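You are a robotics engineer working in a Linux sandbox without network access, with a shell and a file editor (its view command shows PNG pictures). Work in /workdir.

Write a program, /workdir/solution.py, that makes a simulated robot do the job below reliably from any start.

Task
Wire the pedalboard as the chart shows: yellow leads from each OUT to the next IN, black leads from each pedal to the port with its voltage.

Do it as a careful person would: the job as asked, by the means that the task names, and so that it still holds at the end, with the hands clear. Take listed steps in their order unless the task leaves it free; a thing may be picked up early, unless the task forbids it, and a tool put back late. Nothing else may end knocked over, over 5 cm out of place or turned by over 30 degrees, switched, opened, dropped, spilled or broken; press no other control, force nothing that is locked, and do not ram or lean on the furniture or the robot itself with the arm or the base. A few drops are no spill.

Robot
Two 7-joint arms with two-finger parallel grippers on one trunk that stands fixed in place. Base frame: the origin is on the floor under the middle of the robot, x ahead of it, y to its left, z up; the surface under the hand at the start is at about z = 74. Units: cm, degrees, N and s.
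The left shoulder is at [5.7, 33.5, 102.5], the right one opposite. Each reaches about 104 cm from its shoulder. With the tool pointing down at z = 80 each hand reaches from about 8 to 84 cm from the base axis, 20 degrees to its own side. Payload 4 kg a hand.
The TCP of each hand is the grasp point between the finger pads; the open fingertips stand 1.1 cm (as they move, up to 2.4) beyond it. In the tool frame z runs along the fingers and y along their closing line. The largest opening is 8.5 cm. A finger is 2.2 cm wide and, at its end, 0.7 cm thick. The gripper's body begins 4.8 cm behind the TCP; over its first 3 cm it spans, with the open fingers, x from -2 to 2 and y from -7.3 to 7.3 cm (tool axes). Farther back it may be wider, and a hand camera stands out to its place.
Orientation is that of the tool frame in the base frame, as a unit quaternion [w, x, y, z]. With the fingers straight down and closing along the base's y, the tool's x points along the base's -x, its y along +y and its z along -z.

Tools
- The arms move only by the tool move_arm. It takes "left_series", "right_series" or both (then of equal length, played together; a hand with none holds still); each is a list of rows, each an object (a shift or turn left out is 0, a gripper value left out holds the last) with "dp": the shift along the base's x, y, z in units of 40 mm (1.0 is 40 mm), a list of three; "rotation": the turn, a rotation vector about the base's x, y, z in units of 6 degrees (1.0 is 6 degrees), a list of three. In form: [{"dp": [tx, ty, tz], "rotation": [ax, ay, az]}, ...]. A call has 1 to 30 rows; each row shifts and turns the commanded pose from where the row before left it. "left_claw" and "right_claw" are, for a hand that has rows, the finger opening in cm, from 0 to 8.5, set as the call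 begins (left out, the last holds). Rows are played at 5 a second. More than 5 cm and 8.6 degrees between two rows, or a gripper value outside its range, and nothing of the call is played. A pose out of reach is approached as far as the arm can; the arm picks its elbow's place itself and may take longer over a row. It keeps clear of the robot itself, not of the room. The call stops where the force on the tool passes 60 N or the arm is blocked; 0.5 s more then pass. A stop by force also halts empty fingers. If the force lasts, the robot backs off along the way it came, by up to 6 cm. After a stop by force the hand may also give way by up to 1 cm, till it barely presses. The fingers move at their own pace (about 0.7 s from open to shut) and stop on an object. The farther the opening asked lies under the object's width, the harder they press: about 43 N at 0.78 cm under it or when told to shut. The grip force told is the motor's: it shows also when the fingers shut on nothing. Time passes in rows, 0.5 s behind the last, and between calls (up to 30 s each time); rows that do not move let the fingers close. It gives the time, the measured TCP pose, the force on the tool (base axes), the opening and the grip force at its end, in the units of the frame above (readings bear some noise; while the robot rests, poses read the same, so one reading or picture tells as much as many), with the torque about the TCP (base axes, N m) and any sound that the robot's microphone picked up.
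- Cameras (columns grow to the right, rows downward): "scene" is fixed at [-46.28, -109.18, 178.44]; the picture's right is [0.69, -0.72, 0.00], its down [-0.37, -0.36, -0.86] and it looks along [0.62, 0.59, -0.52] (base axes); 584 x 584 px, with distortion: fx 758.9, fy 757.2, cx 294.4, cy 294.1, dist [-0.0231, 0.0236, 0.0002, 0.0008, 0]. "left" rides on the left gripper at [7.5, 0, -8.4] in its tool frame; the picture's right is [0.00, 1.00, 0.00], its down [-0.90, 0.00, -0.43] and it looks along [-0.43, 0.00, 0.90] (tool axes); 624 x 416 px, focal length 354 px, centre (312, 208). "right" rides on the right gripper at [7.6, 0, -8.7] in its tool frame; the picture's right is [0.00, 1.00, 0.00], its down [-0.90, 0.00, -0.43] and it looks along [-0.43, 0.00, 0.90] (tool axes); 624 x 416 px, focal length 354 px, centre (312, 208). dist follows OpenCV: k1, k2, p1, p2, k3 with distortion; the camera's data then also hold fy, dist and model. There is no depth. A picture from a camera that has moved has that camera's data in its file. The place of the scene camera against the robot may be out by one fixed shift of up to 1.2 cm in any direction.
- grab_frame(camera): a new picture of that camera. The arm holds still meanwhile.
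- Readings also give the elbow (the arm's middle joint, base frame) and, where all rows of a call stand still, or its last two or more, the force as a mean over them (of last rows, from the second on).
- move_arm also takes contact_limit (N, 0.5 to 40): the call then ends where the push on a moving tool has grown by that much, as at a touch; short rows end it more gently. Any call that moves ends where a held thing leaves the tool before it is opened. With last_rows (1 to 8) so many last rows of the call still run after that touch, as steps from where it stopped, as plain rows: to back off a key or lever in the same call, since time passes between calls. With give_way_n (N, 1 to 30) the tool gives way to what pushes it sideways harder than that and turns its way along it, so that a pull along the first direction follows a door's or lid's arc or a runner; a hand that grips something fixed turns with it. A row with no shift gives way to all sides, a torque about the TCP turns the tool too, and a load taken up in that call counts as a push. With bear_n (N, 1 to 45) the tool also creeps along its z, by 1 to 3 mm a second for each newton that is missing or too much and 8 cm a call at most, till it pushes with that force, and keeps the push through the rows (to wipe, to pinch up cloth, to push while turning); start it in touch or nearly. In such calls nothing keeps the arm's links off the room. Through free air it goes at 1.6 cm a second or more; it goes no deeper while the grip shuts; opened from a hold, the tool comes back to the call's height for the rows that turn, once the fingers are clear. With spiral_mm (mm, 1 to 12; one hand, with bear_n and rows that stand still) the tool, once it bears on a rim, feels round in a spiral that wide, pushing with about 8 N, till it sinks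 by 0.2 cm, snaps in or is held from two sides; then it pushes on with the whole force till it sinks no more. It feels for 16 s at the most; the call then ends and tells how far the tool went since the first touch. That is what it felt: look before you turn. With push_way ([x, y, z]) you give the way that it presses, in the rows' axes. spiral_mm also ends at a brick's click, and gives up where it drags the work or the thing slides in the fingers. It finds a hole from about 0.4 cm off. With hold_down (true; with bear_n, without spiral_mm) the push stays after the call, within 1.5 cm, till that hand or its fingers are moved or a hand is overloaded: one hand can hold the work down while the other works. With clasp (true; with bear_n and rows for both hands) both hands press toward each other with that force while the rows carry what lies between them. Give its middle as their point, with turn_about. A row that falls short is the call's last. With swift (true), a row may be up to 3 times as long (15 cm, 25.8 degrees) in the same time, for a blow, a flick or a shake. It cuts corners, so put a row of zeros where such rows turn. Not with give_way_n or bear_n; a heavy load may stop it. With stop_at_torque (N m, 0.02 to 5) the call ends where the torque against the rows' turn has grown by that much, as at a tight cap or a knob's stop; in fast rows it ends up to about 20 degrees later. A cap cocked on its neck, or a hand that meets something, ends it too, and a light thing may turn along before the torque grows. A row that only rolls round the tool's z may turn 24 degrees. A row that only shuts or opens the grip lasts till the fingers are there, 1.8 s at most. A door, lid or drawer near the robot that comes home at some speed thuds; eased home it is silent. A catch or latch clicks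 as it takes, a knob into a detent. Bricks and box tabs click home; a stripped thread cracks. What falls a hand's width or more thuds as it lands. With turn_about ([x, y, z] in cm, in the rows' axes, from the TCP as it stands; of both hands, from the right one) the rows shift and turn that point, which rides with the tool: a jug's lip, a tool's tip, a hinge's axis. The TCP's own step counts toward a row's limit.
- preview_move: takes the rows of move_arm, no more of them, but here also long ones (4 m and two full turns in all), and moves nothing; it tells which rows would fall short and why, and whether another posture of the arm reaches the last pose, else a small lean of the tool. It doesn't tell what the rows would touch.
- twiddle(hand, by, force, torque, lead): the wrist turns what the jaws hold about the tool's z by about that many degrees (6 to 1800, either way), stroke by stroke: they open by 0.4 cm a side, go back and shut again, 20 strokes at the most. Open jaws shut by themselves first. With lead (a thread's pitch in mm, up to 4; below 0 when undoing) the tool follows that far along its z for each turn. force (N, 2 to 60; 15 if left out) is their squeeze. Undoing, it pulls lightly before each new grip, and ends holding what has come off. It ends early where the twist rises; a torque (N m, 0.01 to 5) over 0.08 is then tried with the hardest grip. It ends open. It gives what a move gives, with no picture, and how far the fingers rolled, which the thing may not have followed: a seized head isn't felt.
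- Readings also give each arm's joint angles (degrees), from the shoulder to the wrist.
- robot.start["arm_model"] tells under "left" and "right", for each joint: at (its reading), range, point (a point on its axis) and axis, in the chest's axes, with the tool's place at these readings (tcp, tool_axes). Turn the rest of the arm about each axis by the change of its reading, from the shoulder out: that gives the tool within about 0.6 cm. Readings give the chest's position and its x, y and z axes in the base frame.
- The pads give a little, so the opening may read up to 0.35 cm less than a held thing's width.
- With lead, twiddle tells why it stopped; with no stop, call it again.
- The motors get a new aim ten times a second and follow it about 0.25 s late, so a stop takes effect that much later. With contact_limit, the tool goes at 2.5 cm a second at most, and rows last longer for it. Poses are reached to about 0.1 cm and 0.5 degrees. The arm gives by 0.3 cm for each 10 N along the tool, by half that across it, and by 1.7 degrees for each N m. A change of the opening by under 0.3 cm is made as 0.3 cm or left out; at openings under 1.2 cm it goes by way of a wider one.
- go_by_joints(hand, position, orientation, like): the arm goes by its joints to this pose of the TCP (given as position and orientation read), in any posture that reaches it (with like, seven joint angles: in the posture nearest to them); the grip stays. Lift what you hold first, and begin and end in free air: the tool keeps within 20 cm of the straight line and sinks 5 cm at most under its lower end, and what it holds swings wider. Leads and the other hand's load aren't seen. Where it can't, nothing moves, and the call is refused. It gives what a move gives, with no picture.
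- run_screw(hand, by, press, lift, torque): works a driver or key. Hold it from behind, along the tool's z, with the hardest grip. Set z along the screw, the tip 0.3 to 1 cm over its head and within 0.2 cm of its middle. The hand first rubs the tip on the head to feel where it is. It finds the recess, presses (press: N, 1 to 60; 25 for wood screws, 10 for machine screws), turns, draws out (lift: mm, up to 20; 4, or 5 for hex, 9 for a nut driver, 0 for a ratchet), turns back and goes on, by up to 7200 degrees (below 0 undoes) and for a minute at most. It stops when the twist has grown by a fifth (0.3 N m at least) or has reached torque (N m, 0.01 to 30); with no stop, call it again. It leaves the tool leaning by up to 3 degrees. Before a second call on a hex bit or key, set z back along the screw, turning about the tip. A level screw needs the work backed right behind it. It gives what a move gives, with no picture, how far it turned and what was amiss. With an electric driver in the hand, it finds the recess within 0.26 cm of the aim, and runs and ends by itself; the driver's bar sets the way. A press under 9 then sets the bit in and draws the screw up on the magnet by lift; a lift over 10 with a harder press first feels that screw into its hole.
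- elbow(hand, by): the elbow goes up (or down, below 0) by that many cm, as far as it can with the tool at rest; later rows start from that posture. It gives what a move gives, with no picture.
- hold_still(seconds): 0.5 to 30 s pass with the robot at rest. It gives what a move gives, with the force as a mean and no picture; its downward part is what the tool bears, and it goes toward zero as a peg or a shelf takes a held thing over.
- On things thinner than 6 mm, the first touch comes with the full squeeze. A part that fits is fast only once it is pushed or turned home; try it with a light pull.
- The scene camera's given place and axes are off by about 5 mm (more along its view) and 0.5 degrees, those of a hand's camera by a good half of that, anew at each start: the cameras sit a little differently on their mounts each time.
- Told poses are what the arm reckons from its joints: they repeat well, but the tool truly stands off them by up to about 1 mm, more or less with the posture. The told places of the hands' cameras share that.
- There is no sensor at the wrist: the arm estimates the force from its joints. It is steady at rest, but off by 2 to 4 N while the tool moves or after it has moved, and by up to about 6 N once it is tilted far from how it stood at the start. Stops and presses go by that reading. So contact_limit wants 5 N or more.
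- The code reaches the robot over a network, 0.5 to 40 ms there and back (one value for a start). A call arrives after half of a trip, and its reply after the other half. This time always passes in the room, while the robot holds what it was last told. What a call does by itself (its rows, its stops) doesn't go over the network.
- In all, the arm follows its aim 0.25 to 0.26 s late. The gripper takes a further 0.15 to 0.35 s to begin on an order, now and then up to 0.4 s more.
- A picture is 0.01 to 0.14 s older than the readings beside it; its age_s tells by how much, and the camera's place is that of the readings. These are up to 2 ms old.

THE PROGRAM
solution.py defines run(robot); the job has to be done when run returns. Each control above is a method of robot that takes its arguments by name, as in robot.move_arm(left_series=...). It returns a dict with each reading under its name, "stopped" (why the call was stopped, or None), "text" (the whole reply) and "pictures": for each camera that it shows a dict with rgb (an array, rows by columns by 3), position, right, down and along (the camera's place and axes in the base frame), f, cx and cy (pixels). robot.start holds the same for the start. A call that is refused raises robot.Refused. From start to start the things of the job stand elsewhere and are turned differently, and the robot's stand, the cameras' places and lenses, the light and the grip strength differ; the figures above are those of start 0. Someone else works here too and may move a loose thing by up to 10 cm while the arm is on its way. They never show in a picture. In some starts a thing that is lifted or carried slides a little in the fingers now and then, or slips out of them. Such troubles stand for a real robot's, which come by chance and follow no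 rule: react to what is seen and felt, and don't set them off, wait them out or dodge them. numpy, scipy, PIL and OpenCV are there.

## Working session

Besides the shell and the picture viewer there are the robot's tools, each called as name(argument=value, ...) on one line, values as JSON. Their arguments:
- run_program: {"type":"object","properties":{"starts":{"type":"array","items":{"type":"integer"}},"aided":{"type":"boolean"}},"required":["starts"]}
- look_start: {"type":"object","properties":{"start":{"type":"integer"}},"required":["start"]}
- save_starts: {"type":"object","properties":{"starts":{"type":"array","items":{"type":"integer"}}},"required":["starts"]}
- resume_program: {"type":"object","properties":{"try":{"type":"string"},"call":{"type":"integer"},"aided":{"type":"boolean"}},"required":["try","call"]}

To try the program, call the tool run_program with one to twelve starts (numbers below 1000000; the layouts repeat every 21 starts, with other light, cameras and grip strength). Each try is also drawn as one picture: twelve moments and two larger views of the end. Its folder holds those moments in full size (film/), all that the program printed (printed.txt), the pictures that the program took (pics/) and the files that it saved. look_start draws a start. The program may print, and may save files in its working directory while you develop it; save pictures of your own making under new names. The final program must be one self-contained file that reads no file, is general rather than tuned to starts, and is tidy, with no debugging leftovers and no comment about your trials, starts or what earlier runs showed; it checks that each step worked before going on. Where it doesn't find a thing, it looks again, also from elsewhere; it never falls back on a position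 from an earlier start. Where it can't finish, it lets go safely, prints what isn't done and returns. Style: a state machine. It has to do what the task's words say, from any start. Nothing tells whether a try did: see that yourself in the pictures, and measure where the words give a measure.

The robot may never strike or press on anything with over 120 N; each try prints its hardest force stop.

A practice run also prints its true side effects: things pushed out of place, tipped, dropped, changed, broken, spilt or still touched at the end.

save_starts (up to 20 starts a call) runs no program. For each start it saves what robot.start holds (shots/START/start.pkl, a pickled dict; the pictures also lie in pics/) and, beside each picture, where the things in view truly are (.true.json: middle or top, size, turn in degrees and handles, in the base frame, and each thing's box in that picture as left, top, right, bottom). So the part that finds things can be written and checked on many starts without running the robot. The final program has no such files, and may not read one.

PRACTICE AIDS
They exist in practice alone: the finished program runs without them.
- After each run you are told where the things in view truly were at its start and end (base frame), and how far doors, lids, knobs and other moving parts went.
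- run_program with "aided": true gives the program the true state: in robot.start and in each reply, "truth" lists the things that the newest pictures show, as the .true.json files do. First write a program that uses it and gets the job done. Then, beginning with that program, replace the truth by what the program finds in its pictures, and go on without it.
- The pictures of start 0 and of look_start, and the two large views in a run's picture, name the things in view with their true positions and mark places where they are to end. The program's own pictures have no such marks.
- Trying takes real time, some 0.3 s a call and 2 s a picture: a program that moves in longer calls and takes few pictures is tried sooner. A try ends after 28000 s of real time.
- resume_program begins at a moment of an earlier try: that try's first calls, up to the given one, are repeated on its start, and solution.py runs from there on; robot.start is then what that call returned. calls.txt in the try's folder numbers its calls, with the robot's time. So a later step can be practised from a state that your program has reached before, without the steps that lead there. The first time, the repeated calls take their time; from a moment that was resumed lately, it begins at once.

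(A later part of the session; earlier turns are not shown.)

```bash
cd /workdir; cat src/f_plan.py
```

```text
# ---------------------------------------------------------------- holding and carrying

FINGERTIP, FINGER_HALF_WIDTH = 2.38, 1.1    # beyond the TCP with the fingers nearly shut; across their closing line
TABLE_GAP = 0.08                    # left under the fingertips
BITE = 0.65                         # the most that the fingertips reach past a piece's axis
SAG = 0.1                           # a lifted piece hangs so much lower in the fingers
CARRY_H, LAY_H = 6.5, 1.5
STANDOFF = 1.0                      # between a socket and the tip that is about to enter it


def hand_gap(pose, opening, points):
    """How far points are from the hand and its camera."""
    local = (points - pose.place) @ pose.axes
    x, y, z = np.abs(local[:, 0]), np.abs(local[:, 1]), local[:, 2]
    half = opening / 2
    thickness = np.interp(z, [-7.8, -6.6, -2.0, -1.4], [3.75, 2.0, 2.0, FINGER_HALF_WIDTH])
    width = np.interp(z, [-10.0, -8.4, -6.6, -2.7, -1.4, FINGERTIP],
                      [3.75, 5.0, 6.3 + 0.12 * opening, half + 3.1, half + 1.4, half + 0.8])
    outside = np.linalg.norm(np.maximum([x - thickness, y - width, z - FINGERTIP], 0.0), axis=0)
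    return np.minimum(outside, np.linalg.norm(local - CAMERA_PLACE, axis=1) - 3.2)


@dataclass(frozen=True, eq=False)
class Hold:
    """How a hand takes a piece: tilt is the hand's when the piece is level; a half turn puts the camera ahead of it."""
    hand: str
    piece: Piece
    tilt: float
    turn: float = 0.0
    roll: float = 0.0
    slide: float = 0.0              # how far the piece has slid ahead in the fingers

    @property
    def opening(self):
        return max(2 * self.piece.radius + 0.9, 1.4)

    @cached_property
    def lean(self):
        pitch = -self.piece.pitch if self.turn else self.piece.pitch
        return Pose(np.zeros(3), self.piece.yaw + self.turn, self.tilt + pitch, self.roll)

    @cached_property
    def bite(self):
        """How far the fingertips' middle can get past the piece's axis."""
        _, tilt, roll = np.abs(np.sin(np.radians(self.lean.angles)))
        lowest = FINGER_HALF_WIDTH * tilt + (self.opening / 2 + 0.75) * roll
        return min(self.piece.middle[2] - lowest - TABLE_GAP, BITE)

    @cached_property
    def pose(self):
        nip = self.piece.at(-0.15) + self.bite * replace(self.lean, tilt=0.0).axes[:, 2]
        return self.lean.shifted(nip - FINGERTIP * self.lean.axes[:, 2])

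    def backed_off(self, distance):
        return self.pose.shifted(distance * (0.2 * UP - 0.8 * self.pose.axes[:, 2]))

    def riding(self, point, pose):
        """Where a point of the piece is with the hand at a pose."""
        offset = point + self.slide * self.piece.axis - SAG * UP - self.pose.place
        return pose.place + pose.axes @ (offset @ self.pose.axes)

    def held(self, pose):
        """The piece with the hand at a pose."""
        axis = self.riding(self.piece.at(1.0), pose) - self.riding(self.piece.middle, pose)
        return replace(self.piece, middle=self.riding(self.piece.middle, pose), yaw=bearing(axis),
                       pitch=math.degrees(math.asin(axis[2])))

    def placing(self, point, place, lean):
        """The hand's pose, turned like lean, that has a point of the piece at a place."""
        return lean.shifted(place - self.riding(point, lean))

    def carrying(self, middle, yaw):
        """The hand's pose that has the piece level at a place."""
        return self.placing(self.piece.middle, middle, Pose(np.zeros(3), yaw + self.turn, self.tilt))


@dataclass(frozen=True, eq=False)
class Move:
    """A piece taken and carried through stations (place, yaw): into a socket, or to be laid down at the last."""
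    hold: Hold
    stations: list
    socket: Socket = None

    def holding(self, **changes):
        return replace(self, hold=replace(self.hold, **changes))

    def looks(self, arms):
        """Two poses from which the hand sees the piece, the first from the side."""
        pose = self.hold.pose
        side = np.sign((arms.shoulder(self.hold.hand) - pose.place) @ pose.axes[:, 1]) * pose.axes[:, 1]
        return [self.hold.backed_off(13.0).shifted(7.0 * side), self.hold.backed_off(7.0)]

    def route(self):
        """The hand's poses from the lift on."""
        lift = self.hold.pose.shifted(max(CARRY_H - self.hold.piece.middle[2], 0.0) * UP)
        return [lift] * (not self.hold.piece.socket) + [self.hold.carrying(*station) for station in self.stations]

    def plugged(self, depth):
        """The hand's pose with the plug's tip so deep in the socket."""
        return self.hold.carrying(self.socket.mouth + (depth - self.hold.piece.kind.tip - BODY / 2) * INWARD, 0.0)

    def laid_down(self):
        return self.hold.carrying(lifted(self.stations[-1][0], LAY_H), self.stations[-1][1])


def trail(tail, *places):
    """Where a stiff lead's far end comes to lie when its other end is drawn straight from place to place."""
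    length = gap(tail, places[0])[..., None]
    for start, goal in zip(places, places[1:]):
        way, rod = unit(lifted(goal - start, 0.0) + 1e-6 * INWARD), unit(lifted(tail - start, 0.0))
        behind = -(rod * way).sum(-1, keepdims=True)
        angle = 2 * np.arctan(np.tan(np.arccos(np.clip(behind, -1, 1)) / 2) * np.exp(-gap(goal, start)[..., None] / length))
        tail = goal + length * (np.sin(angle) * unit(rod + behind * way) - np.cos(angle) * way)
    return tail


# ---------------------------------------------------------------- planning

@dataclass(frozen=True)
class Link:
    """Two sockets that one lead is to join."""
    kind: Kind
    left: Socket
    right: Socket

    def __str__(self):
        return f"{self.kind.name} lead between {self.left} and {self.right}"

    @property
    def sockets(self):
        return {self.left, self.right}

    @property
    def middle(self):
        return (self.left.v + self.right.v) / 2

    @property
    def span(self):
        return self.left.v - self.right.v

    @property
    def half_width(self):
        """Of the part of the table that its loop will cover."""
        return max(self.span / 2 + 1.5, 5.5)

    def covers(self, lead):
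        """Whether its loop would come to lie over a lead."""
        depth = BODY + RELIEF + min(2 * self.kind.cable_length / math.pi - self.span / 2, 13.0) + 1.5
        return bool(((lead.beads[:, 0] > -depth) & (np.abs(lead.beads[:, 1] - self.middle) < self.half_width)).any())


def list_links(sockets, chain):
    """The links in working order: the widest patch link, then from left to right, so that no loop traps a lead."""
    ends = [(PATCH, sockets[a, "OUT"], sockets[b, "IN"]) for a, b in zip(chain, chain[1:])]
    ends += [(POWER, sockets[pedal, "power"], sockets[SUPPLY, sockets[pedal, "power"].label]) for pedal in PEDALS]
    links = [Link(kind, *sorted(pair, key=lambda socket: -socket.v)) for kind, *pair in ends]
    first = max(links, key=lambda link: link.span * (link.kind is PATCH))
    return sorted(links, key=lambda link: (link is not first, -link.middle))


SEAT_TILTS = {12.0: 0.0, 20.0: 1.5, 6.0: 2.0, 28.0: 6.0}        # with their costs: a leaning hand has a shallow bite
RELAY_LEANS = ([(tilt, 0.0) for tilt in (0.0, 12.0, -12.0, 24.0, -24.0, -34.0, -44.0)]
               + [(0.0, roll) for roll in (10.0, -10.0, 17.0, -17.0)])
MOST_ROLL = {PATCH: 17.0, POWER: 10.0}      # with more, the upper finger misses the plug
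RELAY_COST = 10.0                   # of a move that seats nothing
MOST_PUSH = 5.0                     # a lead that is pushed farther along itself bows out
NEAR_END = 9.0                      # a plug follows a piece of cable that is held so near to it
BEST_LANE = {PATCH: -9.0, POWER: -14.0}     # a stiff lead swings outward when its plug is turned to a socket


class Planner:
    """Proposes moves for the leads as they were last seen; costs are in rough units of trouble."""

    def __init__(self, arms, board, leads, made, setbacks):
        self.arms, self.board, self.leads, self.made, self.setbacks = arms, board, leads, made, setbacks

    def moves(self, links, tidy):
        """Moves that bring on the first of the open links, best first; with tidy, other leads make way first."""
        link, shares = links[0], self.share_out(links)
        begun = link in shares and shares[link].sockets
        for kind in (POWER, PATCH) if tidy else ():
            options = []
            for later, lead in shares.items():
                if later is not link and lead.kind is kind and not lead.sockets:
                    shift, limit = self.way_out(lead, links[:links.index(later)])
                    if shift < -20.0 or (shift and link.covers(lead) and (begun or shift < 0)):
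                        options += self.parkings(lead, np.sign(shift), limit)
            yield from self.ranked(options, 5)
        if link in shares:
            lead = shares[link]
            plug, socket, side = self.next_plug(lead, link)
            yield from self.ranked([*self.seatings(lead, plug, socket, side), *self.stagings(lead, plug, socket, side),
                                    *self.clearings(lead, plug)], 20)

    def ranked(self, options, count):
        """The cheapest few moves that keep clear of the boxes and within reach."""
        moves = (move for cost, move in sorted(options, key=lambda option: option[0]) if cost < np.inf)
        return itertools.islice(filter(self.is_clear, moves), count)

    def path(self, move):
        end = move.plugged(move.hold.piece.kind.tip) if move.socket else move.laid_down()
        return [*move.looks(self.arms), move.hold.pose, *move.route(), end]

    def is_clear(self, move, path=None):
        path = path or self.path(move)
        poses = (a.toward(b, share) for a, b in zip(path, path[1:]) for share in (0.0, 0.25, 0.5, 0.75, 1.0))
        return all(self.arms.within_reach(move.hold.hand, pose)
                   and hand_gap(pose, move.hold.opening, self.board.skin).min() > 0.3 for pose in poses)

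    def share_out(self, links):
        """Which lead is to make each link: the one that is in it, else so that the leads move least."""
        shares = {link: lead for link in links for lead in self.leads if lead.sockets & link.sockets}

        def effort(link, lead):
            shift, _ = self.way_out(lead, links[:links.index(link)])
            distance = link.middle - lead.course[:, 1].mean()
            cramped = self.cramping(lead.outer_plug(shift or distance).middle)
            return abs(shift) + RELAY_COST * bool(shift) + 0.005 * distance ** 2 + 4.0 * cramped

        for kind in KINDS:
            free = [lead for lead in self.leads if lead.kind is kind and not lead.sockets]
            wanting = [link for link in links if link.kind is kind and link not in shares][:len(free)]
            shares.update(zip(wanting, min(itertools.permutations(free, len(wanting)),
                                           key=lambda order: sum(map(effort, wanting, order)))))
        return shares

    def way_out(self, lead, links):
        """How far left a lead must go to be out from under the loops of some links, and past which v."""
        if not any(link.covers(lead) for link in links):
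            return 0.0, None
        left = max(link.middle + link.half_width for link in links)
        right = min(link.middle - link.half_width for link in links)
        length, along = gap(*(plug.tip for plug in lead.plugs)), lead.beads[:, 1]
        ways = [(left - along.min(), left)] * bool(left + length < self.board.left + 1.0)
        ways += [(right - along.max(), right)] * bool(right - length > self.board.right - 1.0)
        return min(ways, key=lambda way: abs(way[0]), default=(0.0, None))

    @staticmethod
    def next_plug(lead, link):
        """The plug to seat next, its socket and the side that this is on; a first plug pulls its lead along."""
        if lead.sockets:
            plug, side = next(plug for plug in lead.plugs if not plug.socket), 1.0 if link.right in lead.sockets else -1.0
        else:
            side = math.copysign(1.0, link.middle - lead.course[:, 1].mean())
            plug = lead.outer_plug(side)
        return plug, link.left if side > 0 else link.right, side

    def others(self, lead):
        return np.vstack([[99.0, 0.0, 0.0, 0.0], *(own.beads for own in self.leads if own is not lead)])

    def trouble(self, hold, lead, socket=None):
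        """The cost of a hold: endless if it can't be taken, high if other cables are in the fingers' way."""
        if (not self.arms.within_reach(hold.hand, hold.pose) or self.board.margin(hold.piece.middle) < 0.8
                or hand_gap(hold.pose, hold.opening, self.board.skin).min() < 0.4):
            return np.inf
        beads = self.others(lead)
        if not isinstance(hold.piece, Plug) and gap(beads[:, :3], hold.piece.middle).min() < 0.6:
            return np.inf
        berths = beads[:, 3] + np.interp(beads[:, 2], [2.9, 3.4], [0.0, 0.8])     # the fingers' links can catch a high cable
        room = min((hand_gap(pose, hold.opening, beads[:, :3]) - berths).min()
                   for pose in (hold.pose, hold.backed_off(2.0), hold.backed_off(4.0)))
        cost = np.interp(room, [-0.15, 0.1, 0.6], [40.0, 6.0, 0.0]) + np.interp(abs(hold.pose.yaw), [100, 170], [0, 6])
        for failed in self.setbacks:
            alike = (failed.hold.hand, failed.hold.tilt) == (hold.hand, hold.tilt)
            cost += (6.0 + 2.0 * alike) * (gap(failed.hold.piece.middle, hold.piece.middle) < 2.5)
            cost += 2.0 * (alike and socket is not None and failed.socket == socket)
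        return cost

    def cramping(self, places):
        """How much room a hand lacks between the boxes and plugs that lie at places."""
        to_boxes = np.minimum(self.board.clearance(lifted(places, 6.5)), self.board.clearance(lifted(places, 14.0)) - 1.5)
        return np.maximum(6.5 - to_boxes, 0.0)

    def crowding(self, lead, heads, tails):
        """The cost of laying a lead straight from each head to each tail."""
        beads, shares = self.others(lead), np.linspace(-0.05, 1.05, 23)
        points = heads[:, None] + shares[:, None] * (tails - heads)[:, None]
        room, nearest = cKDTree(beads[:, :2]).query(points[..., :2])
        weight = np.interp(shares, [0.05, 0.1, 0.9, 0.95], [4.0, 0.3, 0.3, 2.0])
        weight = np.where(beads[nearest, 3] > 0.5, 1.0 + 1.5 * weight, weight)
        cost = (weight * np.maximum(1.0 - room / 3.5, 0.0) ** 2).sum(1)
        for ends, weight in ((heads, 2.0), (tails, 1.0)):
            cost += weight * (self.cramping(ends) + 2.0 * np.maximum(4.0 - self.board.margin(ends), 0.0))
        return cost

    def sweeping(self, lead, start, tail, heads, tails):
        """The cost of shoving other loose leads aside when a lead swings from one line to others."""
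        beads = np.vstack([[99.0, 0.0, 0.0, 0.0], *(own.beads for own in self.leads if own is not lead and not own.sockets)])
        sides = []
        for a, b in ((start[None], tail[None]), (heads, tails)):
            share = (beads[:, 1] - a[:, 1:2]) / (b[:, 1:2] - a[:, 1:2] + 1e-6)
            sides.append(np.sign(beads[:, 0] - a[:, :1] - share * (b[:, :1] - a[:, :1])) * (np.abs(share - 0.5) < 0.5))
        return 0.15 * (sides[0] * sides[1] < 0).sum(1)

    def lanes(self):
        return np.arange(self.board.front + 3.0, -6.0, 1.5)

    def strain(self, hand, tilt, socket):
        """The cost of working at a socket with a hand at a tilt; the arm needs reach to spare for rocking a plug."""
        slack = self.arms.slack(hand, socket.mouth + 2.0 * (UP - INWARD), heading(0.0, tilt - 90.0))
        return SEAT_TILTS[tilt] + np.interp(slack, [1.5, 2.5, 4.5], [20.0, 3.0, 0.0])

    def in_socket(self, socket, pull_out):
        """Moves that push a plug home that is part way in, or else pull it out and lay it down."""
        holds = [Hold(hand, plug, tilt) for lead in self.leads for plug in lead.plugs if plug.socket == socket
                 for hand, tilt in itertools.product(HANDS, SEAT_TILTS)]
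        return self.ranked([(self.strain(hold.hand, hold.tilt, socket),
                             self.withdrawal(hold, socket) if pull_out else Move(hold, [], socket)) for hold in holds], 6)

    def withdrawal(self, hold, socket):
        """The move that takes a held plug back from a socket, to a good place for another try."""
        lead, plug = min(((lead, plug) for lead in self.leads for plug in lead.plugs if lead.kind is hold.piece.kind),
                         key=lambda pair: gap(pair[1].middle, hold.piece.middle))
        stations = self.approach(lead.kind, socket)[::-1]
        start, far = stations[-1][0], lead.far_plug(plug)
        if not far.socket:
            far = replace(far, middle=trail(far.middle, plug.middle, start))
        side = math.copysign(1.0, socket.v - far.middle[1])
        spots, _, yaws, _, costs = self.spots(lead, start, far, side)
        for best in np.argsort(costs + self.staging_cost(lead, socket, side, spots, yaws))[:40]:
            move = Move(hold, stations + [(spots[best], yaws[best])])
            if self.is_clear(move, [hold.carrying(*stations[-1]), move.route()[-1], move.laid_down()]):
                return move
        return Move(hold, stations + [(start - 6.0 * INWARD, 0.0)])

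    @staticmethod
    def approach(kind, socket):
        """The last stations before a socket."""
        ready = socket.mouth - (BODY / 2 + kind.tip + STANDOFF) * INWARD
        return [(lifted(ready, CARRY_H), 0.0), (ready, 0.0)]

    def seatings(self, lead, plug, socket, side):
        """Ways to carry a plug straight into its socket."""
        if not plug.match:
            return
        start, yaw = lifted(plug.middle, CARRY_H), wrap(plug.yaw, 90.0 * side)
        way, approach, routes = side * (socket.v - start[1]), self.approach(lead.kind, socket), []
        if lead.sockets or way < 8.0:
            routes.append((0.0, [(np.array([-9.5, (start[1] + socket.v) / 2, CARRY_H]), yaw / 2)] + approach))
        else:
            for lane in self.lanes():
                stations = [(np.array([lane, v, CARRY_H]), 90.0 * side)
                            for v in (start[1] + side * min(way - 7.0, 10.0), socket.v - side * 7.0)] + approach
                tail = trail(lead.far_plug(plug).middle, start, *(place for place, _ in stations[:3]))
                head = np.array([-12.0, socket.v, 0.0])
                hemmed = max(4.0 - gap(self.others(lead)[:, :3], tail).min(), 0.0)
                routes.append((0.3 * self.crowding(lead, head[None], tail[None])[0] + 2.0 * hemmed
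                               + 0.2 * abs(lane - BEST_LANE[lead.kind]), stations))
        least = min(cost for cost, _ in routes)
        for hand, tilt in itertools.product(HANDS, SEAT_TILTS):
            hold = Hold(hand, replace(plug, yaw=yaw), tilt)
            trouble = self.trouble(hold, lead, socket) + self.strain(hand, tilt, socket)
            for cost, stations in routes:
                yield trouble + min(cost - least, 5.0), Move(hold, stations, socket)

    def staging_cost(self, lead, socket, side, spots, yaws):
        """How ill plugs that lie at spots are placed for one hand to take them and seat them."""
        reached = np.zeros(len(spots), bool)
        for hand, tilt in itertools.product(HANDS, list(SEAT_TILTS)[:2]):
            if self.strain(hand, tilt, socket) < 4.0:
                reached |= self.arms.slack(hand, lifted(spots, 2.5), heading(yaws, tilt - 90.0)) > 4.0
        past = side * (spots[:, 1] - socket.v)
        return ~reached * (10.0 + 0.5 * np.abs(past)) + 0.5 * np.maximum(past, 0.0) * (not lead.sockets)

    def stagings(self, lead, plug, socket, side):
        """Ways to lay a plug where one hand can take it and seat it."""
        return self.relays(lead, plug, side, lambda spots, yaws, _: self.staging_cost(lead, socket, side, spots, yaws))

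    def parkings(self, lead, side, limit):
        """Ways to pull a lead by its outer end to one side, till all of it is past a v."""
        def shortfall(spots, _, tails):
            under = side * (limit - tails[:, 1]) + BODY / 2 + lead.kind.tip + 1.5
            return 3.0 * np.maximum(under, 0.0) + 0.2 * (np.abs(tails[:, 0] - BEST_LANE[lead.kind])
                                                         + np.abs(spots[:, 0] - BEST_LANE[lead.kind]))

        return self.relays(lead, lead.outer_plug(side), side, shortfall)

    def clearings(self, lead, plug):
        """Ways to shift the loose leads that lie against another's plug."""
        def shortfall(spots, _, tails):
            lines = spots[:, None] + np.linspace(-0.1, 1.1, 25)[:, None] * (tails - spots)[:, None]
            to_ends = np.minimum(*(gap(spots, end.middle) for end in loose.plugs))
            return 4.0 * np.maximum(4.5 - gap(lines, plug.middle).min(1), 0.0) + 0.3 * to_ends

        for loose in self.leads:
            if loose is not lead and not loose.sockets and gap(loose.beads[:, :3], plug.middle).min() < 3.0:
                for side in (1.0, -1.0):
                    yield from self.relays(loose, loose.outer_plug(side), side, shortfall)

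    def retrievals(self):
        """Moves that fetch an end which hangs over the front edge: its cable is lifted high and swung inward."""
        options = []
        for lead in self.leads:
            anchor, plug = lead.plugs
            for piece, _ in lead.pieces(plug) if not plug.match and plug.middle[0] < self.board.front else ():
                if isinstance(piece, Plug) or not 1.2 < self.board.margin(piece.middle) < 6.0:
                    continue
                side = math.copysign(1.0, piece.middle[1] - anchor.middle[1])
                aside = math.sqrt(max((gap(piece.middle, anchor.rear) - 3.0) ** 2 - (anchor.rear[0] + 9.0) ** 2, 9.0))
                piece = replace(piece, yaw=wrap(piece.yaw, 90.0 * side))
                stations = [(lifted(piece.middle, 11.0) + 3.0 * INWARD, piece.yaw),
                            (np.array([-9.0, anchor.middle[1] + side * aside, 10.0]), 80.0 * side)]
                for hand, turn, tilt in itertools.product(HANDS, (0.0, -180.0 * side), (0.0, 12.0, -12.0)):
                    hold = Hold(hand, piece, tilt, turn)
                    options.append((self.trouble(hold, lead) + self.board.margin(piece.middle) + 0.1 * abs(tilt),
                                    Move(hold, stations)))
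        return self.ranked([option for option in options if option[0] < 25.0], 6)

    def spots(self, lead, start, far, side):
        """Places to lay a plug that is at start: each with the last straight run to it, its yaw, tail and cost."""
        along = np.arange(self.board.right + 3.0, self.board.left - 2.0, 1.5)
        spots = np.stack(np.meshgrid(self.lanes(), along, CARRY_H), -1).reshape(-1, 3)
        shifts = spots - start
        run = np.maximum(np.abs(shifts[:, 1:2]) - 12.0, 0.0) * np.sign(shifts[:, 1:2]) * LEFTWARD
        if far.socket:
            tails = np.tile([-10.0, far.socket.v + 3.0 * side, 0.0], (len(spots), 1))
            slack = lead.kind.cable_length - gap(spots, tails)
            costs = np.where((slack > 4.5) & (slack < 14.0), 0.5 * slack - 2.0, np.inf)
        else:
            tails = trail(far.middle, start, spots - run, spots)
            push = shifts @ unit(lifted(far.middle - start, 0.0))
            costs = (np.where(push < MOST_PUSH, 0.6 * np.maximum(push, 0.0), np.inf)
                     + self.sweeping(lead, start, far.middle, spots - run, trail(far.middle, start, spots - run)))
        yaws = wrap(bearing(spots - tails), 90.0 * side)
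        costs = costs + self.crowding(lead, spots, tails) + 0.05 * gap(spots, start)
        return spots, run, yaws, tails, np.where(np.abs(yaws - 90.0 * side) < 60.0, costs, np.inf)

    def relays(self, lead, plug, side, shortfall):
        """Ways to lay a plug down elsewhere, held by itself or its cable; shortfall rates the places."""
        start = lifted(plug.middle, CARRY_H)
        spots, run, yaws, tails, costs = self.spots(lead, start, lead.far_plug(plug), side)
        costs = costs + RELAY_COST + shortfall(spots, yaws, tails)
        for piece, behind in lead.pieces(plug):
            flipped = behind > 0 and isinstance(piece, Plug)
            piece = replace(piece, yaw=wrap(piece.yaw, 90.0 * side * (-1 if flipped else 1)))
            if behind < NEAR_END:
                facing, places, follows = yaws, spots - behind * heading(yaws), True
            else:
                facing, places = np.full(len(spots), piece.yaw), piece.middle + lifted(spots - start, CARRY_H - piece.middle[2])
                follows = (gap(spots, start) < 9.0) & (np.abs((spots - start) @ piece.axis) < MOST_PUSH)
            safe = np.minimum(self.board.margin(places), self.board.margin(spots)) > (4.5 if behind else 0.0)
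            rated = np.where(follows & safe & (gap(places, piece.middle) > 3.0), costs + self.staleness(lead, places), np.inf)
            most_roll = MOST_ROLL[lead.kind] * isinstance(piece, Plug)
            for hand, half_turn, (tilt, roll) in itertools.product(HANDS, (0.0, 180.0), RELAY_LEANS):
                hold = Hold(hand, piece, tilt, -math.copysign(half_turn, piece.yaw), roll)
                trouble = self.trouble(hold, lead) if abs(roll) <= most_roll and rated.min() < np.inf else np.inf
                if trouble < np.inf:
                    reached = self.arms.slack(hand, lifted(places, 3.0), heading(facing + hold.turn, tilt - 90.0)) > 2.5
                    best = np.where(reached, rated, np.inf).argmin()
                    stations = [(places[best] - run[best], facing[best]), (places[best], facing[best])]
                    awkward = ((0.06 * abs(tilt) + 0.025 * roll ** 2) * (1 + bool(behind)) + bool(half_turn)
                               + 0.5 * behind + (lead.kind is POWER) * max(behind - NEAR_END, 0.0))
                    yield (rated[best] if reached[best] else np.inf) + trouble + awkward, Move(hold, stations)

    def staleness(self, lead, places):
        """The cost of laying something down again where the last few moves did, which gets nowhere."""
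        return sum(6.0 * (gap(places, move.stations[-1][0]) < 4.5) for move in self.made[-8:]
                   if not move.socket and move.hold.piece.kind is lead.kind)
```

```bash
cd /workdir; cat src/e_leads.py
```

```text
# ---------------------------------------------------------------- the leads

BODY, RELIEF = 3.1, 1.0             # lengths of a plug's body and of the sleeve behind it


@dataclass(frozen=True)
class Kind:
    """A kind of lead."""
    name: str
    tip: float                      # length of the metal tip
    radius: float
    sleeve_radius: float
    cable_radius: float
    cable_length: float


PATCH = Kind("yellow", 3.0, 0.7, 0.48, 0.27, 28.5)
POWER = Kind("black", 0.9, 0.55, 0.38, 0.175, 32.8)
KINDS = (PATCH, POWER)


@dataclass(frozen=True, eq=False)
class Piece:
    """A short straight piece of a lead's cable; match tells how well it was seen."""
    kind: Kind
    middle: np.ndarray
    yaw: float
    pitch: float = 0.0
    match: float = 1.0
    socket: Socket = None           # the one that it is in

    EXTENT = (-1.6, 1.6)            # how far along it pictures are compared

    @property
    def radius(self):
        return self.kind.cable_radius

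    @property
    def cylinders(self):
        """Radius, back and front of each coloured part."""
        return [(self.radius, -9.0, 9.0)]

    @cached_property
    def axis(self):
        return heading(self.yaw, self.pitch)

    def at(self, ahead):
        return self.middle + np.multiply.outer(ahead, self.axis)

    def surroundings(self, step):
        """Distances along and across it at which pictures are compared."""
        width = self.radius + 0.6
        return [values.ravel() for values in np.meshgrid(np.arange(*self.EXTENT, step),
                                                         np.linspace(-width, width, round(2 * width / step) + 1))]

    def render(self, eye, rays, blur):
        """How much of each ray from an eye it covers."""
        offset, slope = eye - self.middle, rays @ self.axis
        sine = np.sqrt(np.maximum(1 - slope ** 2, 1e-4))
        aside = np.abs(rays @ np.cross(self.axis, offset)) / sine
        along = (offset @ self.axis - (rays @ offset) * slope) / sine ** 2
        depth = -np.inf
        for radius, back, front in self.cylinders:
            bulge = np.sqrt(np.maximum(radius ** 2 - aside ** 2, 1e-4)) * np.abs(slope)
            depth = np.maximum(depth, np.minimum(radius - aside, np.minimum(front - along, along - back) * sine + bulge))
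        return 0.5 + 0.5 * np.tanh(depth / blur)


@dataclass(frozen=True, eq=False)
class Plug(Piece):
    """A plug, by the middle of its body."""

    EXTENT = (-3.3, 2.7)

    @classmethod
    def seated(cls, kind, socket, short=0.0, yaw=0.0):
        """A plug in a socket, so far short of home; one that is barely in droops."""
        pitch = np.interp(short, [1.2, 1.6, 1.9], [0.0, 1.5, 5.0])
        return cls(kind, socket.mouth - (BODY / 2 + short) * heading(yaw, pitch), yaw, pitch, socket=socket)

    @property
    def radius(self):
        return self.kind.radius

    @property
    def cylinders(self):
        return [(self.radius, -BODY / 2, BODY / 2), (self.kind.sleeve_radius - 0.04, -BODY / 2 - RELIEF / 2, 0.0),
                (self.kind.sleeve_radius - 0.11, -BODY / 2 - RELIEF, 0.0), (self.kind.cable_radius, -9.0, 0.0)]

    @property
    def tip(self):
        return self.at(BODY / 2 + self.kind.tip)

    @property
    def rear(self):
        return self.at(-BODY / 2 - RELIEF)


@dataclass(eq=False)
class Lead:
    """A cable's course, in steps of 1 cm from its first plug to its second; an unseen plug has no match."""
    kind: Kind
    plugs: list
    course: np.ndarray

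    @property
    def sockets(self):
        return {plug.socket for plug in self.plugs} - {None}

    @cached_property
    def beads(self):
        """Balls that make up the lead: rows of u, v, h and radius."""
        kind, cable = self.kind, np.vstack([self.course, (self.course[1:] + self.course[:-1]) / 2])
        parts = [(cable, kind.cable_radius)]
        for plug in self.plugs:
            parts += [(plug.at(np.linspace(-1.3, 1.3, 6)), kind.radius), (plug.at(np.array([-2.0])), kind.sleeve_radius),
                      (np.linspace(plug.at(1.8), plug.tip, 5), 0.3)]
        return np.vstack([np.insert(points, 3, radius, axis=1) for points, radius in parts])

    def far_plug(self, plug):
        return self.plugs[plug is self.plugs[0]]

    def outer_plug(self, side):
        """The plug that lies farther left (side above 0) or right."""
        return max(self.plugs, key=lambda plug: side * plug.middle[1])

    def pieces(self, plug):
        """What a hand might take to move a plug: pairs of a piece and how far it is behind that plug."""
        course = self.course if plug is self.plugs[0] else self.course[::-1]
        pieces = [(Piece(self.kind, course[step], bearing(course[step - 1] - course[step + 1])), step + BODY / 2 + RELIEF)
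                  for step in range(2, len(course) - 2, 2)]
        far = self.far_plug(plug)
        return pieces + [(end, gap(end.middle, plug.middle)) for end in (plug, far) if end.match and not end.socket]


# ---------------------------------------------------------------- seeing the leads

BLIND_COST, OVERHANG_COST = 0.8, 0.35       # for a cm of cable that a picture can't show, or that is off the table


def likeness(model, seen, weight, across):
    """How well what is seen (last axis) correlates with a model; something along one flank is partly forgiven."""
    best = 0.0
    for flank, price in ((0.0, 0.0), (1.0, 0.07), (-1.0, 0.07)):
        share = weight * ((across * flank <= 0) | (model > 0.5))
        share = share / (share.sum(-1, keepdims=True) + 1e-6)
        a, b = (values - (share * values).sum(-1, keepdims=True) for values in (model, seen))
        spread = np.sqrt((share * a * a).sum(-1) * ((share * b * b).sum(-1) + 0.002) + 1e-9)
        best = np.maximum(best, (share * a * b).sum(-1) / spread - price)
    return best * ((weight * model).sum(-1) > 0.65 * model.sum())


class TopView:
    """A picture laid flat on the table, with maps of how much each spot looks like each kind of lead."""
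    HEIGHT = 0.4

    def __init__(self, picture, board, middle, half_size, cell=0.1):
        self.picture, self.cell = picture, cell
        self.corner = np.array([middle[0] - half_size[0], middle[1] - half_size[1], self.HEIGHT])
        self.points = grid(self.corner, cell * INWARD, cell * LEFTWARD, *(int(2 * half / cell) for half in half_size))
        rgb = picture.sample(picture.rgb, self.points) + 1.0
        hidden = np.zeros(rgb.shape[:2], np.uint8)
        for low, high in board.boxes:
            corners = self.flatten(np.array(list(itertools.product(*zip(low, high)))))
            cv2.fillConvexPoly(hidden, cv2.convexHull(self.cells(corners).round().astype(np.int32)), 1)
        valid = picture.shows(self.points) & (board.margin(self.points) > 0.3) & (hidden == 0)
        bare = np.where(valid[..., None], rgb, np.median(rgb[valid], axis=0) if valid.any() else 1.0)
        bare = cv2.resize(bare, None, fx=cell / 0.4, fy=cell / 0.4, interpolation=cv2.INTER_AREA)
        bare = cv2.medianBlur(np.clip(bare, 1, 255).astype(np.uint8), 15).astype(np.float32)
        red, _, blue = np.moveaxis(rgb / cv2.resize(cv2.blur(bare, (5, 5)), rgb.shape[1::-1]), -1, 0)
        self.valid = valid.astype(np.float32)
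        self.blind_cost = np.where(board.margin(self.points) > 0.3, BLIND_COST, OVERHANG_COST)
        self.maps = {PATCH: np.clip((red - blue) / np.maximum(red, 0.55) / 0.7, 0, 1) * self.valid,
                     POWER: np.clip((0.9 - np.maximum(red, blue)) / 0.6, 0, 1) * self.valid}

    def flatten(self, points, height=HEIGHT):
        """Where the camera's rays through points reach a height."""
        eye = self.picture.eye
        return eye + (points - eye) * (eye[2] - np.asarray(height))[..., None] / np.maximum(eye[2] - points[..., 2:], 1.0)

    def cells(self, points):
        return ((points[..., :2] - self.corner[:2]) / self.cell)[..., ::-1]

    def read(self, image, points, outside=0.0):
        """A map's values at flat points, given in rows and columns."""
        return cv2.remap(image, self.cells(points).astype(np.float32), None, cv2.INTER_LINEAR,
                         borderMode=cv2.BORDER_CONSTANT, borderValue=outside)

    def search(self, guess, alongs, asides, turns):
        """The best match of a piece among its shifts and turns, taken to lie on the table."""
        along, across = guess.surroundings(0.2)
        model = replace(guess, middle=np.zeros(3), yaw=0.0, pitch=0.0).render(
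            100 * UP, unit(np.stack([along, across, np.full_like(along, -100)], -1)), 0.15)
        ahead, aside, yaws = (values.ravel() for values in np.meshgrid(alongs, asides, guess.yaw + np.asarray(turns)))
        forward, sideways = heading(yaws), heading(yaws + 90.0)
        middles = self.flatten(guess.middle) + ahead[:, None] * forward + aside[:, None] * sideways
        points = middles[:, None] + along[:, None] * forward[:, None] + across[:, None] * sideways[:, None]
        match = likeness(model, self.read(self.maps[guess.kind], points), self.read(self.valid, points), across)
        best = np.argmax(match - 0.01 * (ahead ** 2 + aside ** 2))
        return replace(guess, middle=self.flatten(middles[best], guess.radius), yaw=yaws[best], pitch=0.0, match=match[best])

    def plugs(self, kind):
        """What looks like loose plugs of a kind, best first."""
        thick = cv2.GaussianBlur(self.maps[kind], (0, 0), 0.4 / self.cell)
        peaks = (thick > 0.5) & (thick == cv2.dilate(thick, np.ones((int(1.2 / self.cell) | 1,) * 2, np.uint8)))
        found, kept = [], []
        for spot in self.points[peaks][np.argsort(-thick[peaks])[:40]]:
            if not any(gap(spot, self.flatten(plug.middle)) < 1.6 and plug.match > 0.92 for plug in found):
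                plug = self.search(Plug(kind, spot, 0.0), np.arange(-1.2, 1.3, 0.4), (-0.3, 0.0, 0.3), range(-180, 180, 10))
                if plug.match > 0.6:
                    found.append(fit_piece(plug, [self], lying=True))
        for plug in sorted(found, key=lambda plug: -plug.match):
            if plug.match > 0.7 and not any(overlap(plug, better) for better in kept):
                kept.append(plug)
        return kept

    def trace(self, plug):
        """Smooth ways along the cable from a plug: for each cm the places, bearings, costs and parents."""
        kind = plug.kind
        sight = np.maximum(self.maps[kind] / (0.7 if kind is PATCH else 0.55), 0.6 * self.maps[KINDS[kind is PATCH]])
        miss = np.where(self.valid, 3.0 * (1 - np.minimum(sight, 1)) ** 2, self.blind_cost).astype(np.float32)
        turns, asides = np.arange(-30.0, 31.0, 6.0), np.linspace(-0.6, 0.6, 7)
        places = self.flatten(plug.rear) + asides[:, None] * heading(plug.yaw + 90.0)
        steps = [(places, np.full(7, plug.yaw + 180.0), (asides / 0.4) ** 2, None)]
        for _ in range(int(kind.cable_length) + 8):
            places, bearings, costs, _ = steps[-1]
            bearings = bearings[:, None] + turns
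            ahead = heading(bearings)
            costs = costs[:, None] + (turns / 22.0) ** 2 + sum(
                self.read(miss, places[:, None] + share * ahead, BLIND_COST) for share in (0.5, 1.0)) / 2
            places, bearings, costs = (places[:, None] + ahead).reshape(-1, 3), bearings.ravel(), costs.ravel()
            order = np.argsort(costs)
            cells = np.floor(np.column_stack([places[order, :2] / 0.25, bearings[order] / 12.0])) @ [1e6, 1e3, 1.0]
            best = order[np.sort(np.unique(cells, return_index=True)[1])[:400]]
            steps.append((places[best], bearings[best], costs[best], best // len(turns)))
        return steps

    def course(self, steps, step, index, plugs):
        """The traced way that ends at a step's state, raised where it runs up to seated plugs."""
        points = []
        for places, _, _, parents in steps[step::-1]:
            points.append(places[index])
            index = index if parents is None else parents[index]
        flat, radius = np.array(points[::-1]), plugs[0].kind.cable_radius
        rise = np.zeros(step + 1)
        for plug, away in zip(plugs, (np.arange(step + 1.0), np.arange(step, -1.0, -1))):
            rise = np.maximum(rise, bool(plug.socket) * np.cos(np.minimum(away, 16.0) * np.pi / 32) ** 2)
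        course = self.flatten(flat, radius + rise * (SOCKET_H - radius))
        if len(plugs) == 2 and all(plug.socket for plug in plugs):      # a loop stands out from its plugs and sags
            for _ in range(3):
                course = self.flatten(flat, np.maximum(SOCKET_H - ((course[:, 0] + BODY + RELIEF) / 7.4) ** 2, radius))
        return course


def overlap(a, b):
    """Whether two plugs are the same thing seen twice."""
    return gap(a.at(np.array([-1.0, 0.0, 1.0]))[:, None], b.at(np.array([-1.0, 0.0, 1.0]))).min() < 0.8


def fit_piece(guess, views, lying=False):
    """The piece's pose that best explains the views; a lying piece is taken to be flat on the table."""
    if lying:
        guess = replace(guess, middle=views[0].flatten(guess.middle, guess.radius), pitch=0.0)
    along, across = guess.surroundings(1.2 * views[0].cell)
    around = guess.at(along) + across[:, None] * heading(guess.yaw + 90.0)
    patches = [(view, unit(around - view.picture.eye), view.read(view.maps[guess.kind], view.flatten(around)[None])[0],
                view.read(view.valid, view.flatten(around)[None])[0]) for view in views]

    def pose(values):
        rise, pitch = (0.0, 0.0) if lying else values[4:]
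        return replace(guess, middle=guess.middle + [values[1], values[2], rise], yaw=guess.yaw + 10 * values[3],
                       pitch=guess.pitch + 10 * pitch)

    def misfit(values):
        piece = pose(values)
        return np.concatenate([*(((1 + values[0]) * piece.render(view.picture.eye, rays, 1.4 * view.cell) - seen) * weight
                                 for view, rays, seen, weight in patches), 0.1 * values])

    fitted = pose(least_squares(misfit, np.zeros(4 if lying else 6), loss="cauchy", f_scale=0.3, max_nfev=12).x)
    return replace(fitted, match=min(likeness(fitted.render(view.picture.eye, rays, 1.4 * view.cell), seen, weight, across)
                                     for view, rays, seen, weight in patches))


def plug_in(view, kind, socket):
    """How well a view shows a plug's rear end before a socket, and how far short of home that plug is."""
    points = grid(socket.mouth + 1.3 * LEFTWARD, -0.1 * INWARD, -0.1 * LEFTWARD, 80, 27)
    seen, shown = (view.read(image, view.flatten(points)) for image in (view.maps[kind], view.valid))
    points, seen = points[shown > 0.99], seen[shown > 0.99]
    rays, fits = unit(points - view.picture.eye), [(0.0, 0.0)]
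    for short, yaw in itertools.product(np.arange(-0.3, kind.tip, 0.1), np.arange(-6.0, 6.1, 1.5)):
        plug = Plug.seated(kind, socket, short, yaw)
        near = np.abs(points[:, 0] - plug.at(-BODY / 2)[0]) < 1.5
        if near.sum() > 400:
            fits.append((likeness(plug.render(view.picture.eye, rays[near], 0.08), seen[near], np.ones(near.sum()),
                                  points[near, 1] - socket.v), short))
    return max(fits)


def slide_of(plug, picture):
    """How far ahead of its expected place a held plug is, by the front rim of its body; 0 if that doesn't show."""
    ahead, around = np.arange(-1.4, 1.41, 0.04), np.linspace(-0.8, 0.8, 15)
    back = np.outer(np.cos(around), heading(plug.yaw, plug.pitch + 90.0)) + np.outer(np.sin(around), heading(plug.yaw + 90.0))
    colours = picture.sample(picture.rgb, plug.at(BODY / 2 - 0.1 + ahead)[:, None] + plug.radius * back).mean(1) + 8.0
    strength = colours[:, :2].min(1) / colours[:, 2] if plug.kind is PATCH else 1.0 / colours.max(1)
    fall = np.convolve(np.log(strength), [-1, -1, -1, 0, 1, 1, 1], "valid") / 3
    rim = np.argmax(fall * np.exp(-ahead[3:-3] ** 2 / 2))
    return ahead[3 + rim] if fall[rim] > 0.25 else 0.0


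def triangulate(views, pieces):
    """A piece that was found flat in each of two views, at the height where both agree."""
    heights = np.arange(pieces[0].radius, 7.0, 0.1)
    first, second = (view.flatten(piece.middle, heights) for view, piece in zip(views, pieces))
    best = np.abs((first - second) @ heading(pieces[1].yaw + 90.0)).argmin()
    return replace(pieces[1], middle=second[best])


def join(view, steps, start, end):
    """The cheapest traced way from one plug to another: its cost, step and state."""
    seated = bool(start.socket) + bool(end.socket)
    length, spread = start.kind.cable_length + 1.5 * seated, 1.2 + seated
    goal, best = view.flatten(end.rear), (np.inf, 0, 0)
    for step in range(int(length - 3 * spread), len(steps)):
        places, bearings, costs, _ = steps[step]
        offset = goal - places
        ahead = np.clip(offset @ end.axis, -0.5, 0.5)
        total = (costs + (gap(offset, ahead[:, None] * end.axis) / (0.5 if end.socket else 0.35)) ** 2
                 + (wrap(bearings - end.yaw) / 25.0) ** 2 + ((step + ahead - length) / spread) ** 2)
        best = min(best, (total.min(), step, total.argmin()))
    return best


def find_leads(views, kind, seated, partners):
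    """The leads of a kind; seated lists its plugs that are in sockets, partners the sockets meant to share a lead."""
    sightings = [(plug.match - 0.004 * gap(plug.middle, view.picture.eye), plug)
                 for view in views for plug in view.plugs(kind)]
    plugs = list(seated)
    for _, plug in sorted(sightings, key=lambda sighting: -sighting[0]):
        if len(plugs) < 9 and not any(overlap(plug, known) for known in plugs):
            plugs.append(plug)
    traces = {(plug, view): view.trace(plug) for plug in plugs for view in views if view.picture.shows(plug.rear)}

    def worth(plug):
        return 100.0 if plug.socket else 20.0 + 80.0 * (plug.match - 0.9)

    options = []
    for a, b in itertools.combinations(plugs, 2):
        ways = [(*join(view, steps, start, end), view, start, end)
                for (plug, view), steps in traces.items() for start, end in ((a, b), (b, a)) if plug is start]
        if ways:
            cost, step, index, view, start, end = min(ways, key=lambda way: way[0])
            cost -= worth(a) + worth(b) + 12.0 * ({a.socket, b.socket} in partners)
            options.append((cost, Lead(kind, [start, end], view.course(traces[start, view], step, index, [start, end]))))
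    for (plug, view), steps in traces.items():
        step = int(kind.cable_length)
        course = view.course(steps, step, 0, [plug])
        yaw = bearing(course[-1] - course[-3])
        unseen = Plug(kind, course[-1] + (RELIEF + BODY / 2) * heading(yaw), yaw, match=0.0)
        options.append((steps[step][2][0] + 6.0 - worth(plug), Lead(kind, [plug, unseen], course)))
    options = [option for option in options if option[0] < 0]
    best_cost, best = 0.0, []
    for chosen in itertools.chain.from_iterable(itertools.combinations(options, count) for count in (1, 2, 3)):
        used = [plug for _, lead in chosen for plug in lead.plugs]
        cost = sum(cost for cost, _ in chosen)
        if cost < best_cost and len(set(used)) == len(used):
            best_cost, best = cost, [lead for _, lead in chosen]
    return best
```

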